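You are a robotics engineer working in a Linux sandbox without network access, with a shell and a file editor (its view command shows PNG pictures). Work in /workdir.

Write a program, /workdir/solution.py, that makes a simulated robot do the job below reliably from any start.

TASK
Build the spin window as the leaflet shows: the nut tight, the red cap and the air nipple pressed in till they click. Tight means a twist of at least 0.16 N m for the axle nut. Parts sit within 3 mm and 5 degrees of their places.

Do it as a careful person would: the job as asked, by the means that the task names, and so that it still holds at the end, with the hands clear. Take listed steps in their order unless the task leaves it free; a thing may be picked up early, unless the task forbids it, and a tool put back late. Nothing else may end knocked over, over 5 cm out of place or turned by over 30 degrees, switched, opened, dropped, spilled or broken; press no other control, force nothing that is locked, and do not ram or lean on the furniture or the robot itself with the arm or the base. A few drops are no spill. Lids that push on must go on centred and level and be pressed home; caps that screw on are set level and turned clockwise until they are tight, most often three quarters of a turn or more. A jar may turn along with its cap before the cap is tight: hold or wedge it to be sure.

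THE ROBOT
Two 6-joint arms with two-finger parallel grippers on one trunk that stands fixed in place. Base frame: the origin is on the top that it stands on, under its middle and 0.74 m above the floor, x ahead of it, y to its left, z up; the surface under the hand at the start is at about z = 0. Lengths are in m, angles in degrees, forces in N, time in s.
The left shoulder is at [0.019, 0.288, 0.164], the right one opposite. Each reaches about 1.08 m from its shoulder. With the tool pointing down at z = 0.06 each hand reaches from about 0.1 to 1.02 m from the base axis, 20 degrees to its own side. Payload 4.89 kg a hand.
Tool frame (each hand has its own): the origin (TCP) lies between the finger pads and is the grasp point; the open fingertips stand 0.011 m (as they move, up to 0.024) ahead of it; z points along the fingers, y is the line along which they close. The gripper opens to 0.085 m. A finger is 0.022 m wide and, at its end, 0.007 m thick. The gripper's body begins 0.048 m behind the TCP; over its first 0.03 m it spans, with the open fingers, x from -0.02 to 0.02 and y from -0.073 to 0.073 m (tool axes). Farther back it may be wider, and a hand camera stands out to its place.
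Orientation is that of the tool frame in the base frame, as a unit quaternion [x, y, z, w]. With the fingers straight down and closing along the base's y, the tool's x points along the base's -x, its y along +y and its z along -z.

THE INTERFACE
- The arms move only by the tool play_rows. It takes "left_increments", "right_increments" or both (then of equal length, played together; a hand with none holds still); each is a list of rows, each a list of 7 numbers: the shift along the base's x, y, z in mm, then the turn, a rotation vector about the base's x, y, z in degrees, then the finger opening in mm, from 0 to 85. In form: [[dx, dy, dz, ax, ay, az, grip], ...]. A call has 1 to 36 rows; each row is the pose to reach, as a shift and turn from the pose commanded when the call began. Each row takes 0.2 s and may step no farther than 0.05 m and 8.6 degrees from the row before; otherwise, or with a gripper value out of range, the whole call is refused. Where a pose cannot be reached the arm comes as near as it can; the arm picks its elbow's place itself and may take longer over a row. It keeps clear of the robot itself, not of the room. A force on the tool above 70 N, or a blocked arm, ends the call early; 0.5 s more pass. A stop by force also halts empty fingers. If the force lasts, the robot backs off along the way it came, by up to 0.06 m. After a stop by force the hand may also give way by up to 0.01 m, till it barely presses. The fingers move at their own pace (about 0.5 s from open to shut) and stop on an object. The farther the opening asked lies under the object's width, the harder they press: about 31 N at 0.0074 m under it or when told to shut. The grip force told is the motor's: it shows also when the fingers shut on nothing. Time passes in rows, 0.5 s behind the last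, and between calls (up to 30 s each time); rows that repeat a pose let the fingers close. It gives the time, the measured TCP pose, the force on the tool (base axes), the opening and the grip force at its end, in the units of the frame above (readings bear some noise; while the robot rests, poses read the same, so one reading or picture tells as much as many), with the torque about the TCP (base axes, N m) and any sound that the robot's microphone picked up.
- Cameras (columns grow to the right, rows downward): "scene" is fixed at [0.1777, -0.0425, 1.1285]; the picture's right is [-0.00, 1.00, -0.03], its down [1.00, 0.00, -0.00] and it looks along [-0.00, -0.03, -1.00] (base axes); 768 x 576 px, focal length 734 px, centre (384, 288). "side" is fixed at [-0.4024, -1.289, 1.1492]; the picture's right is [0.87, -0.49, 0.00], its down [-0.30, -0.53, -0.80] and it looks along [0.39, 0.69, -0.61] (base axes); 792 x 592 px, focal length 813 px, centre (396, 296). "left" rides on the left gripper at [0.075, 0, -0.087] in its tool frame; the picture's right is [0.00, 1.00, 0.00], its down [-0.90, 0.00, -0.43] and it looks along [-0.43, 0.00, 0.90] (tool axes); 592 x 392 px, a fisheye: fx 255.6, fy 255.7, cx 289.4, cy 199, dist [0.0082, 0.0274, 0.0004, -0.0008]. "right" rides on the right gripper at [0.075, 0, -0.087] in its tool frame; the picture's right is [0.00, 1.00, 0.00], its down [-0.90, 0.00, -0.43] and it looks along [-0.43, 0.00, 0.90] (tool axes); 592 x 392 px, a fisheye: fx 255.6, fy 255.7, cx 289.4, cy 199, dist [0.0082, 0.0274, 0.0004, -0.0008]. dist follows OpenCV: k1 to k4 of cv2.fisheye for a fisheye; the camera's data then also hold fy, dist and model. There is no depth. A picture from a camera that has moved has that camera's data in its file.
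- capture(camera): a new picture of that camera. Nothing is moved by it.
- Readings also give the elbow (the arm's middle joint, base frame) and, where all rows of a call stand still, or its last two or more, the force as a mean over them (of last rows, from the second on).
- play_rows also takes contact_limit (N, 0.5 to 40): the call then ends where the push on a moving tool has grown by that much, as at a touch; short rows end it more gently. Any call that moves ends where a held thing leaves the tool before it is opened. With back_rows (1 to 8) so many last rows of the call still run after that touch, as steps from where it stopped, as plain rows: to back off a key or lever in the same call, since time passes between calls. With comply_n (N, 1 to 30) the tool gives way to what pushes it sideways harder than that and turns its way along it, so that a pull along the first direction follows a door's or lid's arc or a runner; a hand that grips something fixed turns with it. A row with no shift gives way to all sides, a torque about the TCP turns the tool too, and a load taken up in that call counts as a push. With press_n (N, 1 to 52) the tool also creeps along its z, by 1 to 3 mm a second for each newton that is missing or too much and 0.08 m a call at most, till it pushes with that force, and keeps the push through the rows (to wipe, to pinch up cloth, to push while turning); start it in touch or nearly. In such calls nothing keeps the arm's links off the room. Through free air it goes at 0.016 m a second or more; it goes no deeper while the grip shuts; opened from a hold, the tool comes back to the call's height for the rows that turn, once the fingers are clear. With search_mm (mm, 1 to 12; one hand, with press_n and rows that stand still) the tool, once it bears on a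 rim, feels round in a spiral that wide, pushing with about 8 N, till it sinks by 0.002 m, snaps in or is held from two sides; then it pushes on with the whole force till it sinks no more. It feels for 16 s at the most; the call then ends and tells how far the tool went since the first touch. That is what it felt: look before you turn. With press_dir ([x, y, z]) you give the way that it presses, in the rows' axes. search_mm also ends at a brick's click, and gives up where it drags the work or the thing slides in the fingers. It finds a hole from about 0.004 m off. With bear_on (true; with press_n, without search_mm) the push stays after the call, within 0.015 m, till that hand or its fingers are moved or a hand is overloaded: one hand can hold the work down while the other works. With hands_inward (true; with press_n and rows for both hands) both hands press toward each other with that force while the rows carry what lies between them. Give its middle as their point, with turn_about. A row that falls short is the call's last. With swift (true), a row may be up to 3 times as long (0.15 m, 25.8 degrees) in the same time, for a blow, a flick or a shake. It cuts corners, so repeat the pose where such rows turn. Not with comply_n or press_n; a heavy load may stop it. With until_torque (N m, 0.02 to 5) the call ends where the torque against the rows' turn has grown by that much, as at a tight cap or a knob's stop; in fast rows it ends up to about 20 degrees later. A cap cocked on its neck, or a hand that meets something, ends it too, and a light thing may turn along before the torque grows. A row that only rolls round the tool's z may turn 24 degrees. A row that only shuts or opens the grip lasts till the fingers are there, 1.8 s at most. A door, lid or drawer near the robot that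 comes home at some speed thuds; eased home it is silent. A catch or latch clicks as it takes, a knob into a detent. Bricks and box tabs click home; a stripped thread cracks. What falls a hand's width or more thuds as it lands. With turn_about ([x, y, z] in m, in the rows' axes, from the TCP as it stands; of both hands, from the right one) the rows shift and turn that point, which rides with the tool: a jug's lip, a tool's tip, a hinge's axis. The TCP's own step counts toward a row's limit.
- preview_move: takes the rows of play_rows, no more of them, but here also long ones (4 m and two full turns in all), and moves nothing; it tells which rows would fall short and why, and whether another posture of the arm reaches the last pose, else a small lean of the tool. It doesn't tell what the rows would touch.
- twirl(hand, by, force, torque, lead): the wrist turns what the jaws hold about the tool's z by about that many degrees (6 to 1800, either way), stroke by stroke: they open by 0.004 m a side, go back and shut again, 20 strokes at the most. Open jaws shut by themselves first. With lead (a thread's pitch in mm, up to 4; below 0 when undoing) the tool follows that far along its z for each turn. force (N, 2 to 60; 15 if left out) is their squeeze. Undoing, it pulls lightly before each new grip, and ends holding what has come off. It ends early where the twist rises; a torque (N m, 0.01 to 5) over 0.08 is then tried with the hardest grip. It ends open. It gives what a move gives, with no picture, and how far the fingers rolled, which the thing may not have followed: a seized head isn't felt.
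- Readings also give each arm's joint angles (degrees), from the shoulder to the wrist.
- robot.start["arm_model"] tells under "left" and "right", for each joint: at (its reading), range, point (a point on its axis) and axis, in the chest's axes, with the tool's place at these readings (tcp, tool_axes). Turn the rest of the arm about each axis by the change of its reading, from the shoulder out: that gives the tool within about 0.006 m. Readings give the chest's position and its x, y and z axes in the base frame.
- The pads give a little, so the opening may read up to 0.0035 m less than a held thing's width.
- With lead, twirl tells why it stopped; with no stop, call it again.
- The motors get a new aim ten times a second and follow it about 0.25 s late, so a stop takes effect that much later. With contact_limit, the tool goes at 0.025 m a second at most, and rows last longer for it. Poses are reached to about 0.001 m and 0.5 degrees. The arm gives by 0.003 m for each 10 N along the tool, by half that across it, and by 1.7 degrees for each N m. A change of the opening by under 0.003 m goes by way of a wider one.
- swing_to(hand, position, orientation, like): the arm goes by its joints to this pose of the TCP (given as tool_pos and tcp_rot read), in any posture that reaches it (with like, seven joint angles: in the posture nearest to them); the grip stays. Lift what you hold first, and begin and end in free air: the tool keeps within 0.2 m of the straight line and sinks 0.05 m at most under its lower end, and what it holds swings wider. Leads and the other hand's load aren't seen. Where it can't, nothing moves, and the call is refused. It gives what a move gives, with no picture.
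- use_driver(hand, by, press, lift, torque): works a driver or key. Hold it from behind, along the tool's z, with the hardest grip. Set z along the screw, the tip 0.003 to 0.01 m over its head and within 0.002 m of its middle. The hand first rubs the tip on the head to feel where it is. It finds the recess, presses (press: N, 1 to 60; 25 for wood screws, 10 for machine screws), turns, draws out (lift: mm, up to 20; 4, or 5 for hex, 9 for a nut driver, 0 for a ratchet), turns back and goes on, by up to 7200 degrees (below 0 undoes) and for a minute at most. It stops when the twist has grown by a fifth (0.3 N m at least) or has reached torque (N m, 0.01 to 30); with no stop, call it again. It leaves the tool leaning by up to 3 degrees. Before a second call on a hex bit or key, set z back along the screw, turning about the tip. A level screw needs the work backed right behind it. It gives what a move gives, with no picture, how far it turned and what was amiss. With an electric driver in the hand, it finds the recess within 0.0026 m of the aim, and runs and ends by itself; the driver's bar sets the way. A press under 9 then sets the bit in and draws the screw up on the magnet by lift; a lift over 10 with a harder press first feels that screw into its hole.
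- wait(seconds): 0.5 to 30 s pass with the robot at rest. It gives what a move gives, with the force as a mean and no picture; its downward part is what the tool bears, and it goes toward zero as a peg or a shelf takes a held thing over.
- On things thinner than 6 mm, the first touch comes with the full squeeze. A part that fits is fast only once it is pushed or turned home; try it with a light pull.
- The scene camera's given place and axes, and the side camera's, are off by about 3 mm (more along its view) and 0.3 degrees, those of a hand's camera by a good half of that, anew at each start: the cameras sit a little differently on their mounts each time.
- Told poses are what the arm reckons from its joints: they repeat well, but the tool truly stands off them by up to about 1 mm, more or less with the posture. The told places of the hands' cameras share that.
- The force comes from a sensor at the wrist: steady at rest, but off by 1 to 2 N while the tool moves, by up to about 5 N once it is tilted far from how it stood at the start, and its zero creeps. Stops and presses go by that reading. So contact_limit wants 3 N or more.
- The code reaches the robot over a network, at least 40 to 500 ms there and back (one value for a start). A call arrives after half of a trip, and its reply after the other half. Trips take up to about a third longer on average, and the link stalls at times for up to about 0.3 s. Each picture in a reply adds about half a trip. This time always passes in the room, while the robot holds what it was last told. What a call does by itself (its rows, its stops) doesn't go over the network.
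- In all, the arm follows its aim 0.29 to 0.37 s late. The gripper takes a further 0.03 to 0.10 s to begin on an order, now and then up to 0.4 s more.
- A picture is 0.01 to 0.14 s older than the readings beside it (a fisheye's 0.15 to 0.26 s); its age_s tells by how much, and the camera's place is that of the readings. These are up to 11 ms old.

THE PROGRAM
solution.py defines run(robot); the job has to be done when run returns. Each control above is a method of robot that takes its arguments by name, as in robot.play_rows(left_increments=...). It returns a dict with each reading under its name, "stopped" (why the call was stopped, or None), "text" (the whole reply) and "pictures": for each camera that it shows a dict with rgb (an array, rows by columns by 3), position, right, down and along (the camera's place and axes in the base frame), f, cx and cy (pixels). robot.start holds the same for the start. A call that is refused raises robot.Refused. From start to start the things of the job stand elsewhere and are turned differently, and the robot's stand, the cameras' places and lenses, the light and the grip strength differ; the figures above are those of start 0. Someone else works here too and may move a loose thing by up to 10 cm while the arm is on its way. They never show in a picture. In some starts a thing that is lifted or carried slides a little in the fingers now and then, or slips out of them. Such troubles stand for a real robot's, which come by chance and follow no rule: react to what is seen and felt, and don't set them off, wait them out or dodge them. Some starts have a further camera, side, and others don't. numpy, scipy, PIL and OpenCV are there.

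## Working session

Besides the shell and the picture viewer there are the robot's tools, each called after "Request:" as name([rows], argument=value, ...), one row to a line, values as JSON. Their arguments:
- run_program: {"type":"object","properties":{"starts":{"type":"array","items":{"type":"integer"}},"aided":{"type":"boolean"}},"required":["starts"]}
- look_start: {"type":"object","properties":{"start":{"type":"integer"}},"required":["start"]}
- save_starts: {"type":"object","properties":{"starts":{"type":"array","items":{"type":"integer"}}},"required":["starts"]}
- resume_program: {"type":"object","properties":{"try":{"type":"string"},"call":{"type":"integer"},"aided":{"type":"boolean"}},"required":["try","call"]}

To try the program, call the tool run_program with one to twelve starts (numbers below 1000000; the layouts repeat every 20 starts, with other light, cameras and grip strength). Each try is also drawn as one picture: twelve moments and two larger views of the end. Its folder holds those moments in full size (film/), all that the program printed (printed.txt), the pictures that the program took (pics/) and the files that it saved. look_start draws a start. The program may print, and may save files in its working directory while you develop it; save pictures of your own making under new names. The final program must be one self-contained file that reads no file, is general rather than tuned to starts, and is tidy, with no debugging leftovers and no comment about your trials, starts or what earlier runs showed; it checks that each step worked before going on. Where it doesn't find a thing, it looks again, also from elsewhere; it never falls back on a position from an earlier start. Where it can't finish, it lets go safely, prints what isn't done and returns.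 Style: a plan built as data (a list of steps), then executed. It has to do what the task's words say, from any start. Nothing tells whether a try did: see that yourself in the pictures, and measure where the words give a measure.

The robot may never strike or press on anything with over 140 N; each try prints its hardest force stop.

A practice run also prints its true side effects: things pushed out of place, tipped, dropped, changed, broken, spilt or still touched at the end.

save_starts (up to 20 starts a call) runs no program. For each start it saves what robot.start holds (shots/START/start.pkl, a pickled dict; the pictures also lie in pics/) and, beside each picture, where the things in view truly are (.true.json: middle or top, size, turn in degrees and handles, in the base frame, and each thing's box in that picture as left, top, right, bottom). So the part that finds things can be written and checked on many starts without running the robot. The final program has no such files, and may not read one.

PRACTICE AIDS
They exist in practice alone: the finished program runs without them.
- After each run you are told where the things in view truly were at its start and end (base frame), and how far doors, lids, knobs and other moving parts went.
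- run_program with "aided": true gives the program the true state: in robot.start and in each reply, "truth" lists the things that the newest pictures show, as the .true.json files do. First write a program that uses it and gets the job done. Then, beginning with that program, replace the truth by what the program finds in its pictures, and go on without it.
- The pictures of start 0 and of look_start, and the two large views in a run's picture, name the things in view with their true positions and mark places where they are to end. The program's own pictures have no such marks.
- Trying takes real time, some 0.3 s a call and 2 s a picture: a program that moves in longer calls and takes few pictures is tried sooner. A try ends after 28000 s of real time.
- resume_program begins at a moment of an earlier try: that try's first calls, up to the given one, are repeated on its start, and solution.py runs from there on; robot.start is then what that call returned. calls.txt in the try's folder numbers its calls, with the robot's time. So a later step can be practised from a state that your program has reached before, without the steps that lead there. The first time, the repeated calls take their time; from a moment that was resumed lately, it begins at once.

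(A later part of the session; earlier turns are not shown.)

Request:
run_program(starts=[200,201,202,203,204,205,208,212,214,215,217,219], aided=true)

```text
start 200: the program ran to its end; ended at 967 s after 630 calls; force stops 0; side effects: none; picture: runs/026_start200/film.png
truly, at the start (base frame, m): window housing middle [0.272, -0.034, 0.036], turned -167.0 degrees; motor stator middle [0.089, 0.082, 0.007], turned -155.0 degrees; ball bearing middle [0.185, 0.125, 0.018], turned -90.0 degrees; bearing spacer middle [0.255, 0.125, 0.02], turned -90.0 degrees; ball bearing middle [0.185, 0.188, 0.018], turned -90.0 degrees; rotor middle [0.295, 0.363, 0.027], turned 38.0 degrees; glass disc middle [0.319, -0.247, 0.022], turned -93.0 degrees; guard ring middle [0.242, -0.45, 0.02], turned -123.0 degrees; axle nut middle [0.183, -0.2, 0.024], turned 44.0 degrees; hub cap middle [0.056, -0.16, 0.009], turned -66.0 degrees; air nipple middle [0.062, -0.061, 0.021], turned -80.0 degrees; blue t-shirt middle [0.519, -0.443, 0.044], its own corners (two of the hem, then the upper outer ends) [[0.518, -0.32, 0.002], [0.526, -0.462, 0.001], [0.423, -0.341, 0.001], [0.576, -0.371, 0.001]], the middle of its top edge [0.485, -0.58, 0.005], 13% lying open; leaflet middle [0.557, -0.079, 0.133], turned -86.0 degrees; grey t-shirt middle [0.514, 0.352, 0.054], its own corners (two of the hem, then the upper outer ends) [[0.485, 0.264, 0.002], [0.503, 0.312, 0.001], [0.575, 0.249, 0.017], [0.557, 0.28, 0.005]], the middle of its top edge [0.519, 0.382, 0.098], 10% lying open; setting block middle [0.441, 0.065, 0.767], turned -90.0 degrees; glass board middle [0.266, -0.322, 0.01], turned -93.0 degrees
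truly, at the end (base frame, m): window housing middle [0.272, -0.034, 0.036], turned -167.0 degrees; motor stator middle [0.292, -0.03, 0.019], turned 150.0 degrees; ball bearing middle [0.291, -0.03, 0.032], turned -72.0 degrees; bearing spacer middle [0.291, -0.03, 0.042], turned -119.0 degrees; ball bearing middle [0.292, -0.03, 0.052], turned -80.0 degrees; rotor middle [0.291, -0.03, 0.04], turned 2.0 degrees; glass disc middle [0.292, -0.03, 0.066], turned -117.0 degrees; guard ring middle [0.292, -0.03, 0.054], turned 10.0 degrees; axle nut middle [0.292, -0.03, 0.072], turned 76.0 degrees; hub cap middle [0.292, -0.03, 0.086], turned -38.0 degrees; air nipple middle [0.2, -0.05, 0.041], turned -15.0 degrees; blue t-shirt middle [0.519, -0.443, 0.044], its own corners (two of the hem, then the upper outer ends) [[0.518, -0.32, 0.002], [0.526, -0.462, 0.001], [0.423, -0.341, 0.001], [0.576, -0.371, 0.001]], the middle of its top edge [0.485, -0.58, 0.005], 13% lying open; glass board middle [0.266, -0.322, 0.01], turned -93.0 degrees; leaflet middle [0.557, -0.079, 0.133], turned -86.0 degrees; end mill board middle [0.445, -0.395, 0.717], turned -90.0 degrees
The spin window is built.

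start 201: the program ran to its end; ended at 2429 s after 1206 calls; force stops 0; side effects: none; picture: runs/026_start201/film.png
truly, at the start (base frame, m): window housing middle [0.168, -0.132, 0.036], turned -174.0 degrees; motor stator middle [0.407, 0.099, 0.015], turned 178.0 degrees; ball bearing middle [0.235, 0.025, 0.018], turned -90.0 degrees; bearing spacer middle [0.305, 0.025, 0.02], turned -90.0 degrees; ball bearing middle [0.235, 0.088, 0.018], turned -90.0 degrees; rotor middle [0.281, 0.203, 0.032], turned 30.0 degrees; glass disc middle [0.371, -0.236, 0.011], turned -149.0 degrees; guard ring middle [0.363, -0.563, 0.019], turned -9.0 degrees; axle nut middle [0.404, -0.438, 0.024], turned 124.0 degrees; hub cap middle [0.151, -0.269, 0.009], turned 16.0 degrees; air nipple middle [0.178, 0.128, 0.021], turned 95.0 degrees; leaflet middle [0.574, -0.109, 0.133], turned -93.0 degrees; blue t-shirt middle [0.569, -0.543, 0.044], its own corners (two of the hem, then the upper outer ends) [[0.568, -0.42, 0.002], [0.576, -0.562, 0.001], [0.473, -0.441, 0.001], [0.626, -0.471, 0.001]], the middle of its top edge [0.535, -0.679, 0.005], 13% lying open; glass board middle [0.305, -0.42, 0.01], turned -90.0 degrees; grey t-shirt middle [0.564, 0.252, 0.054], its own corners (two of the hem, then the upper outer ends) [[0.535, 0.164, 0.002], [0.553, 0.212, 0.001], [0.625, 0.149, 0.017], [0.607, 0.18, 0.005]], the middle of its top edge [0.569, 0.282, 0.098], 10% lying open; end mill board middle [0.495, -0.495, 0.717], turned -90.0 degrees
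truly, at the end (base frame, m): window housing middle [0.168, -0.133, 0.036], turned -174.0 degrees; motor stator middle [0.188, -0.131, 0.019], turned -151.0 degrees; ball bearing middle [0.187, -0.131, 0.032], turned 123.0 degrees; bearing spacer middle [0.187, -0.131, 0.042], turned 93.0 degrees; ball bearing middle [0.187, -0.131, 0.052], turned -116.0 degrees; rotor middle [0.187, -0.131, 0.04], turned 101.0 degrees; glass disc middle [0.187, -0.13, 0.066], turned -97.0 degrees; guard ring middle [0.188, -0.131, 0.054], turned 29.0 degrees; hub cap middle [0.188, -0.131, 0.086], turned 90.0 degrees; air nipple middle [0.34, 0.249, 0.021], turned -40.0 degrees; grey t-shirt middle [0.564, 0.252, 0.054], its own corners (two of the hem, then the upper outer ends) [[0.535, 0.164, 0.002], [0.553, 0.212, 0.001], [0.625, 0.149, 0.017], [0.607, 0.18, 0.005]], the middle of its top edge [0.569, 0.282, 0.098], 10% lying open; motor board middle [0.31, 0.087, 0.011], turned -88.0 degrees
Stopping, as the hand cannot reach the seat of the air nipple.
Not fitted: air nipple.

start 202: the program ran to its end; ended at 1817 s after 932 calls; force stops 0; side effects: none; picture: runs/026_start202/film.png
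truly, at the start (base frame, m): window housing middle [0.23, -0.018, 0.036], turned 1.0 degrees; motor stator middle [0.188, 0.133, 0.007], turned -4.0 degrees; ball bearing middle [0.28, 0.132, 0.018], turned -92.0 degrees; bearing spacer middle [0.35, 0.13, 0.02], turned -92.0 degrees; ball bearing middle [0.282, 0.195, 0.018], turned -92.0 degrees; rotor middle [0.322, 0.265, 0.035], turned -68.0 degrees; glass disc middle [0.405, -0.242, 0.022], turned -90.0 degrees; guard ring middle [0.396, -0.462, 0.02], turned 54.0 degrees; axle nut middle [0.31, -0.199, 0.024], turned -56.0 degrees; hub cap middle [0.212, -0.33, 0.009], turned -102.0 degrees; air nipple middle [0.418, 0.091, 0.029], turned -108.0 degrees; grey t-shirt middle [0.614, 0.352, 0.054], its own corners (two of the hem, then the upper outer ends) [[0.585, 0.264, 0.002], [0.603, 0.312, 0.001], [0.676, 0.249, 0.017], [0.657, 0.279, 0.005]], the middle of its top edge [0.619, 0.381, 0.098], 10% lying open; leaflet middle [0.636, -0.03, 0.133], turned -97.0 degrees; glass board middle [0.355, -0.32, 0.01], turned -90.0 degrees; blue t-shirt middle [0.619, -0.443, 0.044], its own corners (two of the hem, then the upper outer ends) [[0.618, -0.32, 0.002], [0.626, -0.462, 0.001], [0.523, -0.342, 0.001], [0.676, -0.372, 0.001]], the middle of its top edge [0.585, -0.58, 0.005], 13% lying open; motor board middle [0.352, 0.19, 0.011], turned -92.0 degrees
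truly, at the end (base frame, m): window housing middle [0.229, -0.019, 0.036], turned 1.0 degrees; motor stator middle [0.209, -0.019, 0.019], turned -13.0 degrees; ball bearing middle [0.209, -0.019, 0.032], turned 121.0 degrees; bearing spacer middle [0.209, -0.019, 0.042], turned -59.0 degrees; ball bearing middle [0.209, -0.019, 0.052], turned -63.0 degrees; rotor middle [0.209, -0.019, 0.04], turned 89.0 degrees; glass disc middle [0.209, -0.018, 0.066], turned -61.0 degrees; guard ring middle [0.209, -0.019, 0.054], turned 93.0 degrees; axle nut middle [0.209, -0.019, 0.072], turned -3.0 degrees; hub cap middle [0.209, -0.019, 0.086], turned -89.0 degrees; air nipple middle [0.303, -0.017, 0.041], turned -107.0 degrees; glass board middle [0.355, -0.32, 0.01], turned -90.0 degrees; blue t-shirt middle [0.619, -0.443, 0.044], its own corners (two of the hem, then the upper outer ends) [[0.618, -0.32, 0.002], [0.626, -0.462, 0.001], [0.523, -0.342, 0.001], [0.676, -0.372, 0.001]], the middle of its top edge [0.585, -0.58, 0.005], 13% lying open
The spin window is built.

start 203: the program ran to its end; ended at 1610 s after 849 calls; force stops 0; side effects: none; picture: runs/026_start203/film.png
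truly, at the start (base frame, m): window housing middle [0.334, -0.104, 0.036], turned -94.0 degrees; motor stator middle [0.393, 0.196, 0.015], turned -104.0 degrees; ball bearing middle [0.288, 0.078, 0.018], turned -93.0 degrees; bearing spacer middle [0.358, 0.074, 0.02], turned -93.0 degrees; ball bearing middle [0.291, 0.141, 0.018], turned -93.0 degrees; rotor middle [0.139, 0.14, 0.027], turned -59.0 degrees; glass disc middle [0.388, -0.293, 0.022], turned -89.0 degrees; guard ring middle [0.371, -0.496, 0.02], turned -96.0 degrees; axle nut middle [0.276, -0.249, 0.024], turned -108.0 degrees; hub cap middle [0.463, -0.108, 0.009], turned 135.0 degrees; air nipple middle [0.217, -0.102, 0.021], turned 23.0 degrees; blue t-shirt middle [0.619, -0.493, 0.044], its own corners (two of the hem, then the upper outer ends) [[0.618, -0.37, 0.002], [0.626, -0.512, 0.001], [0.523, -0.391, 0.001], [0.676, -0.421, 0.001]], the middle of its top edge [0.585, -0.629, 0.005], 13% lying open; glass board middle [0.339, -0.371, 0.01], turned -89.0 degrees; leaflet middle [0.638, -0.068, 0.133], turned -94.0 degrees; motor board middle [0.361, 0.134, 0.011], turned -93.0 degrees; grey t-shirt middle [0.614, 0.302, 0.054], its own corners (two of the hem, then the upper outer ends) [[0.585, 0.214, 0.002], [0.603, 0.262, 0.001], [0.675, 0.199, 0.017], [0.657, 0.23, 0.005]], the middle of its top edge [0.619, 0.332, 0.098], 10% lying open
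truly, at the end (base frame, m): window housing middle [0.333, -0.104, 0.036], turned -94.0 degrees; motor stator middle [0.334, -0.084, 0.019], turned -55.0 degrees; ball bearing middle [0.335, -0.085, 0.032], turned -71.0 degrees; bearing spacer middle [0.335, -0.084, 0.042], turned -116.0 degrees; ball bearing middle [0.335, -0.085, 0.052], turned -120.0 degrees; rotor middle [0.335, -0.084, 0.04], turned -77.0 degrees; glass disc middle [0.334, -0.084, 0.066], turned -89.0 degrees; guard ring middle [0.334, -0.084, 0.054], turned 157.0 degrees; axle nut middle [0.335, -0.084, 0.072], turned -131.0 degrees; hub cap middle [0.335, -0.084, 0.086], turned 162.0 degrees; air nipple middle [0.329, -0.178, 0.041], turned 174.0 degrees; glass board middle [0.339, -0.371, 0.01], turned -89.0 degrees; blue t-shirt middle [0.619, -0.493, 0.044], its own corners (two of the hem, then the upper outer ends) [[0.618, -0.37, 0.002], [0.626, -0.512, 0.001], [0.523, -0.391, 0.001], [0.676, -0.421, 0.001]], the middle of its top edge [0.585, -0.629, 0.005], 13% lying open
The spin window is built.

start 204: the program ran to its end; ended at 1364 s after 819 calls; force stops 0; side effects: none; picture: runs/026_start204/film.png
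truly, at the start (base frame, m): window housing middle [0.332, -0.049, 0.036], turned 96.0 degrees; motor stator middle [0.192, 0.172, 0.007], turned -5.0 degrees; ball bearing middle [0.285, 0.125, 0.018], turned -90.0 degrees; bearing spacer middle [0.355, 0.125, 0.02], turned -90.0 degrees; ball bearing middle [0.285, 0.188, 0.018], turned -90.0 degrees; rotor middle [0.484, 0.094, 0.032], turned 173.0 degrees; glass disc middle [0.339, -0.269, 0.018], turned 109.0 degrees; guard ring middle [0.402, -0.427, 0.02], turned -80.0 degrees; axle nut middle [0.18, -0.258, 0.016], turned 22.0 degrees; hub cap middle [0.46, -0.055, 0.009], turned -108.0 degrees; air nipple middle [0.226, 0.116, 0.021], turned -41.0 degrees; grey t-shirt middle [0.614, 0.352, 0.054], its own corners (two of the hem, then the upper outer ends) [[0.585, 0.264, 0.002], [0.603, 0.312, 0.001], [0.676, 0.249, 0.017], [0.657, 0.279, 0.005]], the middle of its top edge [0.619, 0.381, 0.098], 10% lying open; blue t-shirt middle [0.619, -0.443, 0.044], its own corners (two of the hem, then the upper outer ends) [[0.618, -0.32, 0.002], [0.626, -0.462, 0.001], [0.523, -0.342, 0.001], [0.676, -0.372, 0.001]], the middle of its top edge [0.585, -0.58, 0.005], 13% lying open; leaflet middle [0.634, -0.029, 0.133], turned -90.0 degrees; end mill board middle [0.545, -0.395, 0.717], turned -90.0 degrees; motor board middle [0.355, 0.185, 0.011], turned -90.0 degrees
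truly, at the end (base frame, m): window housing middle [0.332, -0.049, 0.036], turned 96.0 degrees; motor stator middle [0.334, -0.069, 0.019], turned -36.0 degrees; ball bearing middle [0.334, -0.069, 0.032], turned -34.0 degrees; bearing spacer middle [0.334, -0.069, 0.042], turned -107.0 degrees; ball bearing middle [0.334, -0.069, 0.052], turned -104.0 degrees; rotor middle [0.334, -0.069, 0.04], turned 0.0 degrees; glass disc middle [0.333, -0.069, 0.066], turned 117.0 degrees; guard ring middle [0.334, -0.069, 0.054], turned 157.0 degrees; axle nut middle [0.334, -0.069, 0.072], turned 10.0 degrees; hub cap middle [0.334, -0.069, 0.087], turned -152.0 degrees; air nipple middle [0.325, 0.024, 0.041], turned -44.0 degrees; glass board middle [0.355, -0.32, 0.01], turned -90.0 degrees; blue t-shirt middle [0.619, -0.443, 0.044], its own corners (two of the hem, then the upper outer ends) [[0.618, -0.32, 0.002], [0.626, -0.462, 0.001], [0.523, -0.342, 0.001], [0.676, -0.372, 0.001]], the middle of its top edge [0.585, -0.58, 0.005], 13% lying open
The spin window is built.

start 205: the program ran to its end; ended at 1294 s after 794 calls; force stops 0; side effects: none; picture: runs/026_start205/film.png
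truly, at the start (base frame, m): window housing middle [0.283, -0.086, 0.036], turned -20.0 degrees; motor stator middle [0.082, 0.132, 0.007], turned -21.0 degrees; ball bearing middle [0.181, 0.078, 0.018], turned -92.0 degrees; bearing spacer middle [0.251, 0.075, 0.02], turned -92.0 degrees; ball bearing middle [0.184, 0.141, 0.018], turned -92.0 degrees; rotor middle [0.385, 0.096, 0.033], turned -107.0 degrees; glass disc middle [0.304, -0.303, 0.022], turned -94.0 degrees; guard ring middle [0.231, -0.465, 0.02], turned -92.0 degrees; axle nut middle [0.109, -0.107, 0.016], turned 1.0 degrees; hub cap middle [0.212, -0.255, 0.017], turned -58.0 degrees; air nipple middle [0.314, 0.097, 0.029], turned 20.0 degrees; blue t-shirt middle [0.519, -0.493, 0.044], its own corners (two of the hem, then the upper outer ends) [[0.518, -0.37, 0.002], [0.526, -0.512, 0.001], [0.423, -0.391, 0.001], [0.576, -0.421, 0.001]], the middle of its top edge [0.485, -0.63, 0.005], 13% lying open; leaflet middle [0.549, -0.082, 0.133], turned -95.0 degrees; grey t-shirt middle [0.514, 0.302, 0.054], its own corners (two of the hem, then the upper outer ends) [[0.485, 0.214, 0.002], [0.503, 0.262, 0.001], [0.575, 0.199, 0.017], [0.557, 0.23, 0.005]], the middle of its top edge [0.519, 0.332, 0.098], 10% lying open; glass board middle [0.249, -0.377, 0.01], turned -94.0 degrees; motor board middle [0.253, 0.135, 0.011], turned -92.0 degrees
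truly, at the end (base frame, m): window housing middle [0.282, -0.086, 0.036], turned -20.0 degrees; motor stator middle [0.264, -0.079, 0.019], turned -5.0 degrees; ball bearing middle [0.264, -0.079, 0.032], turned 169.0 degrees; bearing spacer middle [0.263, -0.079, 0.042], turned -112.0 degrees; ball bearing middle [0.264, -0.079, 0.052], turned -132.0 degrees; rotor middle [0.263, -0.079, 0.04], turned -167.0 degrees; glass disc middle [0.263, -0.079, 0.066], turned -73.0 degrees; guard ring middle [0.264, -0.08, 0.054], turned 37.0 degrees; axle nut middle [0.263, -0.079, 0.072], turned 12.0 degrees; hub cap middle [0.263, -0.079, 0.086], turned 173.0 degrees; air nipple middle [0.352, -0.111, 0.041], turned 27.0 degrees; blue t-shirt middle [0.519, -0.493, 0.044], its own corners (two of the hem, then the upper outer ends) [[0.518, -0.37, 0.002], [0.526, -0.512, 0.001], [0.423, -0.391, 0.001], [0.576, -0.421, 0.001]], the middle of its top edge [0.485, -0.63, 0.005], 13% lying open; glass board middle [0.249, -0.377, 0.01], turned -94.0 degrees; leaflet middle [0.549, -0.082, 0.133], turned -95.0 degrees
The spin window is built.

start 208: the program ran to its end; ended at 1454 s after 785 calls; force stops 0; side effects: none; picture: runs/026_start208/film.png
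truly, at the start (base frame, m): window housing middle [0.235, -0.05, 0.036], turned -90.0 degrees; motor stator middle [0.106, 0.051, 0.007], turned 127.0 degrees; ball bearing middle [0.185, 0.125, 0.018], turned -90.0 degrees; bearing spacer middle [0.255, 0.125, 0.02], turned -90.0 degrees; ball bearing middle [0.185, 0.188, 0.018], turned -90.0 degrees; rotor middle [0.139, 0.3, 0.032], turned -18.0 degrees; glass disc middle [0.172, -0.312, 0.016], turned 85.0 degrees; guard ring middle [0.306, -0.408, 0.02], turned -94.0 degrees; axle nut middle [0.395, 0.001, 0.016], turned -54.0 degrees; hub cap middle [0.122, -0.106, 0.009], turned -144.0 degrees; air nipple middle [0.41, 0.216, 0.021], turned -122.0 degrees; grey t-shirt middle [0.514, 0.352, 0.054], its own corners (two of the hem, then the upper outer ends) [[0.485, 0.264, 0.002], [0.503, 0.312, 0.001], [0.576, 0.249, 0.017], [0.557, 0.279, 0.005]], the middle of its top edge [0.519, 0.381, 0.098], 10% lying open; leaflet middle [0.556, -0.046, 0.133], turned -85.0 degrees; blue t-shirt middle [0.519, -0.443, 0.044], its own corners (two of the hem, then the upper outer ends) [[0.518, -0.32, 0.002], [0.526, -0.462, 0.001], [0.423, -0.342, 0.001], [0.576, -0.372, 0.001]], the middle of its top edge [0.485, -0.58, 0.005], 13% lying open; motor board middle [0.255, 0.185, 0.011], turned -90.0 degrees; glass board middle [0.271, -0.341, 0.01], turned -94.0 degrees
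truly, at the end (base frame, m): window housing middle [0.235, -0.049, 0.036], turned -90.0 degrees; motor stator middle [0.235, -0.029, 0.019], turned -157.0 degrees; ball bearing middle [0.235, -0.029, 0.032], turned -110.0 degrees; bearing spacer middle [0.235, -0.029, 0.042], turned -118.0 degrees; ball bearing middle [0.235, -0.029, 0.052], turned -60.0 degrees; rotor middle [0.235, -0.029, 0.04], turned -89.0 degrees; glass disc middle [0.235, -0.029, 0.066], turned 134.0 degrees; guard ring middle [0.235, -0.03, 0.054], turned 58.0 degrees; axle nut middle [0.235, -0.029, 0.072], turned -80.0 degrees; hub cap middle [0.235, -0.029, 0.087], turned 114.0 degrees; air nipple middle [0.235, -0.123, 0.041], turned -136.0 degrees; blue t-shirt middle [0.519, -0.443, 0.044], its own corners (two of the hem, then the upper outer ends) [[0.518, -0.32, 0.002], [0.526, -0.462, 0.001], [0.423, -0.342, 0.001], [0.576, -0.372, 0.001]], the middle of its top edge [0.485, -0.58, 0.005], 13% lying open; glass board middle [0.271, -0.341, 0.01], turned -94.0 degrees; leaflet middle [0.556, -0.046, 0.133], turned -85.0 degrees
The spin window is built.

start 212: the program ran to its end; ended at 1595 s after 898 calls; force stops 0; side effects: none; picture: runs/026_start212/film.png
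truly, at the start (base frame, m): window housing middle [0.312, 0.058, 0.036], turned 154.0 degrees; motor stator middle [0.296, 0.432, 0.007], turned 23.0 degrees; ball bearing middle [0.235, 0.225, 0.018], turned -90.0 degrees; bearing spacer middle [0.305, 0.225, 0.02], turned -90.0 degrees; ball bearing middle [0.235, 0.288, 0.018], turned -90.0 degrees; rotor middle [0.415, 0.379, 0.033], turned -139.0 degrees; glass disc middle [0.179, -0.284, 0.016], turned -13.0 degrees; guard ring middle [0.345, -0.253, 0.02], turned -94.0 degrees; axle nut middle [0.116, 0.131, 0.016], turned -124.0 degrees; hub cap middle [0.172, -0.111, 0.014], turned 56.0 degrees; air nipple middle [0.151, 0.226, 0.021], turned 137.0 degrees; leaflet middle [0.589, 0.031, 0.133], turned -90.0 degrees; grey t-shirt middle [0.564, 0.452, 0.054], its own corners (two of the hem, then the upper outer ends) [[0.535, 0.364, 0.002], [0.553, 0.412, 0.001], [0.626, 0.349, 0.017], [0.607, 0.379, 0.005]], the middle of its top edge [0.569, 0.481, 0.098], 10% lying open; glass board middle [0.3, -0.227, 0.01], turned -92.0 degrees; motor board middle [0.305, 0.285, 0.011], turned -90.0 degrees; blue t-shirt middle [0.569, -0.343, 0.044], its own corners (two of the hem, then the upper outer ends) [[0.568, -0.22, 0.002], [0.576, -0.362, 0.001], [0.473, -0.242, 0.001], [0.626, -0.272, 0.001]], the middle of its top edge [0.535, -0.48, 0.005], 13% lying open
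truly, at the end (base frame, m): window housing middle [0.312, 0.058, 0.036], turned 154.0 degrees; motor stator middle [0.33, 0.049, 0.019], turned -152.0 degrees; ball bearing middle [0.33, 0.049, 0.032], turned -108.0 degrees; bearing spacer middle [0.33, 0.049, 0.042], turned 70.0 degrees; ball bearing middle [0.329, 0.049, 0.052], turned -67.0 degrees; rotor middle [0.329, 0.049, 0.04], turned 124.0 degrees; glass disc middle [0.33, 0.049, 0.066], turned 59.0 degrees; guard ring middle [0.33, 0.049, 0.054], turned -135.0 degrees; axle nut middle [0.33, 0.049, 0.072], turned -139.0 degrees; hub cap middle [0.33, 0.049, 0.086], turned 68.0 degrees; air nipple middle [0.245, 0.09, 0.041], turned 120.0 degrees; blue t-shirt middle [0.569, -0.343, 0.044], its own corners (two of the hem, then the upper outer ends) [[0.568, -0.22, 0.002], [0.576, -0.362, 0.001], [0.473, -0.242, 0.001], [0.626, -0.272, 0.001]], the middle of its top edge [0.535, -0.48, 0.005], 13% lying open; glass board middle [0.3, -0.227, 0.01], turned -92.0 degrees
The spin window is built.

start 214: the program ran to its end; ended at 2029 s after 1068 calls; force stops 0; side effects: none; picture: runs/026_start214/film.png
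truly, at the start (base frame, m): window housing middle [0.282, -0.003, 0.036], turned -82.0 degrees; motor stator middle [0.296, 0.271, 0.015], turned -169.0 degrees; ball bearing middle [0.222, 0.171, 0.018], turned -89.0 degrees; bearing spacer middle [0.292, 0.173, 0.02], turned -89.0 degrees; ball bearing middle [0.221, 0.234, 0.018], turned -89.0 degrees; rotor middle [0.249, 0.398, 0.027], turned -170.0 degrees; glass disc middle [0.355, -0.192, 0.022], turned -90.0 degrees; guard ring middle [0.278, -0.402, 0.02], turned 30.0 degrees; axle nut middle [0.454, -0.177, 0.016], turned -148.0 degrees; hub cap middle [0.153, 0.009, 0.009], turned 3.0 degrees; air nipple middle [0.396, 0.062, 0.021], turned 155.0 degrees; blue t-shirt middle [0.569, -0.393, 0.044], its own corners (two of the hem, then the upper outer ends) [[0.568, -0.27, 0.002], [0.576, -0.412, 0.001], [0.473, -0.292, 0.001], [0.626, -0.322, 0.001]], the middle of its top edge [0.535, -0.53, 0.005], 13% lying open; grey t-shirt middle [0.564, 0.402, 0.054], its own corners (two of the hem, then the upper outer ends) [[0.535, 0.314, 0.002], [0.553, 0.362, 0.001], [0.626, 0.299, 0.017], [0.607, 0.329, 0.005]], the middle of its top edge [0.569, 0.431, 0.098], 10% lying open; leaflet middle [0.599, 0.08, 0.133], turned -91.0 degrees; glass board middle [0.305, -0.27, 0.01], turned -90.0 degrees; motor board middle [0.291, 0.233, 0.011], turned -89.0 degrees
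truly, at the end (base frame, m): window housing middle [0.282, -0.003, 0.036], turned -82.0 degrees; motor stator middle [0.295, 0.17, 0.015], turned -168.0 degrees; ball bearing middle [0.222, 0.171, 0.018], turned -89.0 degrees; bearing spacer middle [0.293, 0.172, 0.02], turned -88.0 degrees; ball bearing middle [0.221, 0.234, 0.018], turned -89.0 degrees; rotor middle [0.249, 0.398, 0.027], turned -170.0 degrees; glass disc middle [0.355, -0.192, 0.022], turned -90.0 degrees; guard ring middle [0.278, -0.402, 0.02], turned 30.0 degrees; axle nut middle [0.454, -0.177, 0.016], turned -148.0 degrees; hub cap middle [0.153, 0.009, 0.009], turned 3.0 degrees; air nipple middle [0.396, 0.062, 0.021], turned 155.0 degrees; blue t-shirt middle [0.569, -0.394, 0.043], its own corners (two of the hem, then the upper outer ends) [[0.568, -0.27, 0.002], [0.576, -0.412, 0.001], [0.472, -0.292, 0.001], [0.626, -0.322, 0.001]], the middle of its top edge [0.535, -0.53, 0.005], 13% lying open; glass board middle [0.305, -0.27, 0.01], turned -90.0 degrees
Stopping, as the motor stator was not found.
Not fitted: motor stator, ball bearing, bearing spacer, ball bearing, rotor, glass disc, axle nut, hub cap, guard ring, air nipple.

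start 215: the program ran to its end; ended at 1373 s after 747 calls; force stops 0; side effects: none; picture: runs/026_start215/film.png
truly, at the start (base frame, m): window housing middle [0.276, -0.006, 0.036], turned -81.0 degrees; motor stator middle [0.365, 0.334, 0.015], turned -54.0 degrees; ball bearing middle [0.235, 0.175, 0.018], turned -90.0 degrees; bearing spacer middle [0.305, 0.175, 0.02], turned -90.0 degrees; ball bearing middle [0.235, 0.238, 0.018], turned -90.0 degrees; rotor middle [0.242, 0.329, 0.035], turned -177.0 degrees; glass disc middle [0.349, -0.201, 0.022], turned -90.0 degrees; guard ring middle [0.321, -0.421, 0.02], turned 25.0 degrees; axle nut middle [0.433, 0.029, 0.016], turned -36.0 degrees; hub cap middle [0.1, -0.054, 0.009], turned 49.0 degrees; air nipple middle [0.379, 0.131, 0.021], turned -13.0 degrees; grey t-shirt middle [0.564, 0.402, 0.054], its own corners (two of the hem, then the upper outer ends) [[0.535, 0.314, 0.002], [0.553, 0.362, 0.001], [0.626, 0.299, 0.017], [0.607, 0.329, 0.005]], the middle of its top edge [0.569, 0.431, 0.098], 10% lying open; leaflet middle [0.599, 0.041, 0.133], turned -90.0 degrees; blue t-shirt middle [0.569, -0.393, 0.044], its own corners (two of the hem, then the upper outer ends) [[0.568, -0.27, 0.002], [0.576, -0.412, 0.001], [0.473, -0.292, 0.001], [0.626, -0.322, 0.001]], the middle of its top edge [0.535, -0.53, 0.005], 13% lying open; motor board middle [0.305, 0.235, 0.011], turned -90.0 degrees; glass board middle [0.299, -0.279, 0.01], turned -90.0 degrees
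truly, at the end (base frame, m): window housing middle [0.276, -0.006, 0.036], turned -81.0 degrees; motor stator middle [0.273, 0.014, 0.019], turned -90.0 degrees; ball bearing middle [0.273, 0.014, 0.032], turned -120.0 degrees; bearing spacer middle [0.273, 0.014, 0.042], turned -108.0 degrees; ball bearing middle [0.273, 0.014, 0.052], turned -91.0 degrees; rotor middle [0.273, 0.014, 0.04], turned -141.0 degrees; glass disc middle [0.273, 0.014, 0.066], turned -125.0 degrees; guard ring middle [0.273, 0.014, 0.054], turned 139.0 degrees; axle nut middle [0.273, 0.014, 0.072], turned -66.0 degrees; hub cap middle [0.273, 0.014, 0.086], turned -75.0 degrees; air nipple middle [0.288, -0.079, 0.041], turned 36.0 degrees; blue t-shirt middle [0.569, -0.393, 0.044], its own corners (two of the hem, then the upper outer ends) [[0.568, -0.27, 0.002], [0.576, -0.412, 0.001], [0.473, -0.292, 0.001], [0.626, -0.322, 0.001]], the middle of its top edge [0.535, -0.53, 0.005], 13% lying open; glass board middle [0.299, -0.279, 0.01], turned -90.0 degrees
The spin window is built.

start 217: the program ran to its end; ended at 1355 s after 764 calls; force stops 0; side effects: none; picture: runs/026_start217/film.png
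truly, at the start (base frame, m): window housing middle [0.3, -0.001, 0.036], turned 10.0 degrees; motor stator middle [0.167, 0.269, 0.011], turned -137.0 degrees; ball bearing middle [0.237, 0.196, 0.018], turned -91.0 degrees; bearing spacer middle [0.307, 0.195, 0.02], turned -91.0 degrees; ball bearing middle [0.238, 0.259, 0.018], turned -91.0 degrees; rotor middle [0.383, 0.308, 0.035], turned 125.0 degrees; glass disc middle [0.354, -0.206, 0.022], turned -90.0 degrees; guard ring middle [0.275, -0.385, 0.02], turned 77.0 degrees; axle nut middle [0.194, -0.182, 0.024], turned -7.0 degrees; hub cap middle [0.109, -0.135, 0.009], turned 143.0 degrees; air nipple middle [0.303, 0.273, 0.029], turned 93.0 degrees; leaflet middle [0.593, 0.033, 0.133], turned -89.0 degrees; grey t-shirt middle [0.564, 0.402, 0.054], its own corners (two of the hem, then the upper outer ends) [[0.535, 0.314, 0.002], [0.553, 0.362, 0.001], [0.626, 0.299, 0.017], [0.607, 0.329, 0.005]], the middle of its top edge [0.569, 0.431, 0.098], 10% lying open; blue t-shirt middle [0.569, -0.393, 0.044], its own corners (two of the hem, then the upper outer ends) [[0.568, -0.27, 0.002], [0.576, -0.412, 0.001], [0.473, -0.292, 0.001], [0.626, -0.322, 0.001]], the middle of its top edge [0.535, -0.53, 0.005], 13% lying open; glass board middle [0.305, -0.284, 0.01], turned -90.0 degrees; motor board middle [0.308, 0.255, 0.011], turned -91.0 degrees
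truly, at the end (base frame, m): window housing middle [0.3, -0.001, 0.036], turned 10.0 degrees; motor stator middle [0.28, -0.004, 0.019], turned 167.0 degrees; ball bearing middle [0.28, -0.004, 0.032], turned 90.0 degrees; bearing spacer middle [0.28, -0.004, 0.042], turned -122.0 degrees; ball bearing middle [0.28, -0.004, 0.052], turned -66.0 degrees; rotor middle [0.28, -0.004, 0.04], turned -175.0 degrees; glass disc middle [0.28, -0.004, 0.066], turned -115.0 degrees; guard ring middle [0.28, -0.004, 0.054], turned 46.0 degrees; axle nut middle [0.28, -0.004, 0.072], turned -50.0 degrees; hub cap middle [0.28, -0.004, 0.086], turned -171.0 degrees; air nipple middle [0.373, 0.013, 0.041], turned 102.0 degrees; grey t-shirt middle [0.564, 0.402, 0.054], its own corners (two of the hem, then the upper outer ends) [[0.535, 0.314, 0.002], [0.553, 0.362, 0.001], [0.626, 0.299, 0.017], [0.607, 0.329, 0.005]], the middle of its top edge [0.569, 0.431, 0.098], 10% lying open; motor board middle [0.308, 0.255, 0.011], turned -91.0 degrees
The spin window is built.

start 219: the program ran to its end; ended at 1222 s after 738 calls; force stops 0; side effects: none; picture: runs/026_start219/film.png
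truly, at the start (base frame, m): window housing middle [0.235, -0.02, 0.036], turned -13.0 degrees; motor stator middle [0.16, 0.291, 0.007], turned 117.0 degrees; ball bearing middle [0.245, 0.184, 0.018], turned -89.0 degrees; bearing spacer middle [0.315, 0.186, 0.02], turned -89.0 degrees; ball bearing middle [0.244, 0.247, 0.018], turned -89.0 degrees; rotor middle [0.095, 0.161, 0.027], turned -32.0 degrees; glass disc middle [0.355, -0.192, 0.022], turned -90.0 degrees; guard ring middle [0.311, -0.395, 0.02], turned -83.0 degrees; axle nut middle [0.06, -0.234, 0.016], turned 97.0 degrees; hub cap middle [0.458, 0.048, 0.009], turned -74.0 degrees; air nipple middle [0.401, 0.114, 0.021], turned -4.0 degrees; leaflet middle [0.611, -0.04, 0.133], turned -91.0 degrees; grey t-shirt middle [0.564, 0.402, 0.054], its own corners (two of the hem, then the upper outer ends) [[0.535, 0.314, 0.002], [0.553, 0.362, 0.001], [0.626, 0.299, 0.017], [0.607, 0.329, 0.005]], the middle of its top edge [0.569, 0.431, 0.098], 10% lying open; blue t-shirt middle [0.569, -0.393, 0.044], its own corners (two of the hem, then the upper outer ends) [[0.568, -0.27, 0.002], [0.576, -0.412, 0.001], [0.473, -0.292, 0.001], [0.626, -0.322, 0.001]], the middle of its top edge [0.535, -0.53, 0.005], 13% lying open; motor board middle [0.314, 0.246, 0.011], turned -89.0 degrees; glass board middle [0.305, -0.27, 0.01], turned -90.0 degrees
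truly, at the end (base frame, m): window housing middle [0.234, -0.022, 0.036], turned -12.0 degrees; ball bearing middle [0.215, -0.018, 0.032], turned -60.0 degrees; bearing spacer middle [0.215, -0.018, 0.042], turned -61.0 degrees; ball bearing middle [0.215, -0.018, 0.052], turned -117.0 degrees; rotor middle [0.215, -0.018, 0.04], turned -100.0 degrees; glass disc middle [0.215, -0.018, 0.066], turned -124.0 degrees; guard ring middle [0.215, -0.018, 0.054], turned 139.0 degrees; axle nut middle [0.215, -0.018, 0.072], turned 120.0 degrees; hub cap middle [0.215, -0.018, 0.086], turned -31.0 degrees; air nipple middle [0.307, -0.038, 0.041], turned 101.0 degrees; blue t-shirt middle [0.569, -0.393, 0.044], its own corners (two of the hem, then the upper outer ends) [[0.568, -0.27, 0.002], [0.576, -0.412, 0.001], [0.473, -0.292, 0.001], [0.626, -0.322, 0.001]], the middle of its top edge [0.535, -0.53, 0.005], 13% lying open; glass board middle [0.305, -0.27, 0.01], turned -90.0 degrees
The spin window is built.
```

```bash
cd /workdir; ls; ls runs | tail -30; wc -l src/*; cat my/build.sh; cat my/chk.sh; cat my/tilts.sh
```

```text
my
pics
runs
shots
solution.py
src
start0
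022_start181
022_start182
022_start188
022_start198
023_start180
023_start183
023_start184
023_start185
023_start186
023_start187
023_start189
023_start190
023_start191
023_start193
023_start196
023_start199
024_start183
025_start185
026_start200
026_start201
026_start202
026_start203
026_start204
026_start205
026_start208
026_start212
026_start214
026_start215
026_start217
026_start219
  159 src/a_head.py
  226 src/b_shapes.py
  239 src/c_vision.py
  146 src/c_w_find.py
  207 src/d_motion.py
   35 src/dev_collect.py
   19 src/dev_drop.py
   47 src/dev_rec.py
   37 src/dev_run.py
  194 src/e_bench.py
  249 src/f_pick.py
  225 src/g_build.py
   58 src/h_plan.py
 1841 total
#!/bin/bash
# build.sh dev | final
cd /workdir
if [ "$1" = final ]; then cat src/[a-h]_*.py | grep -v '# dev$' > solution.py; else cat src/[a-h]_*.py src/dev_rec.py src/dev_run.py $2 > solution.py; fi
python -m pyflakes solution.py 2>/dev/null; python -c "import solution" && wc -l solution.py
#!/bin/bash
for d in "$@"; do f=$d/log.txt; echo -n "${d##*start}: Tz "; grep -B1 "<tighten True" $f | grep -o "Tz [-0-9.]*" | cut -c4- | tr '\n' ' '; grep -o "heard[^;]*" $f | grep -o -E "snap|pop|click|crack|thud|[a-z]+$" | uniq -c | sed -E 's/ +//g' | tr '\n' ' '; grep -o "hardest press[^N]*N" $f | tail -1 | tr '\n' ' '; grep -c -E "leant|Traceback|REFUSED" $f | tr '\n' ' '; python - $f <<'P'
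import sys,re,numpy as np
t=open(sys.argv[1]).read(); F=np.array([eval(x) for x in re.findall(r' F (\[[^]]*\])',t)]); print('maxF %.0f'%np.linalg.norm(F,axis=1).max(),'search',t.count('search_mm'),'cpu',t.split()[-1][:3])
P
done
#!/bin/bash
# last true tilt of each part, where it is not level (aided dev runs)
for d in "$@"; do [ -f $d/log.txt ] && grep -q "PRINT The spin" $d/log.txt && for n in "motor stator" rotor "glass disc" "axle nut" "hub cap" "guard ring" "air nipple"; do grep "TRUE $n" $d/log.txt | tail -1 | grep -v "tilt [0-2] " | sed "s|^ *|$d |"; done; done
```

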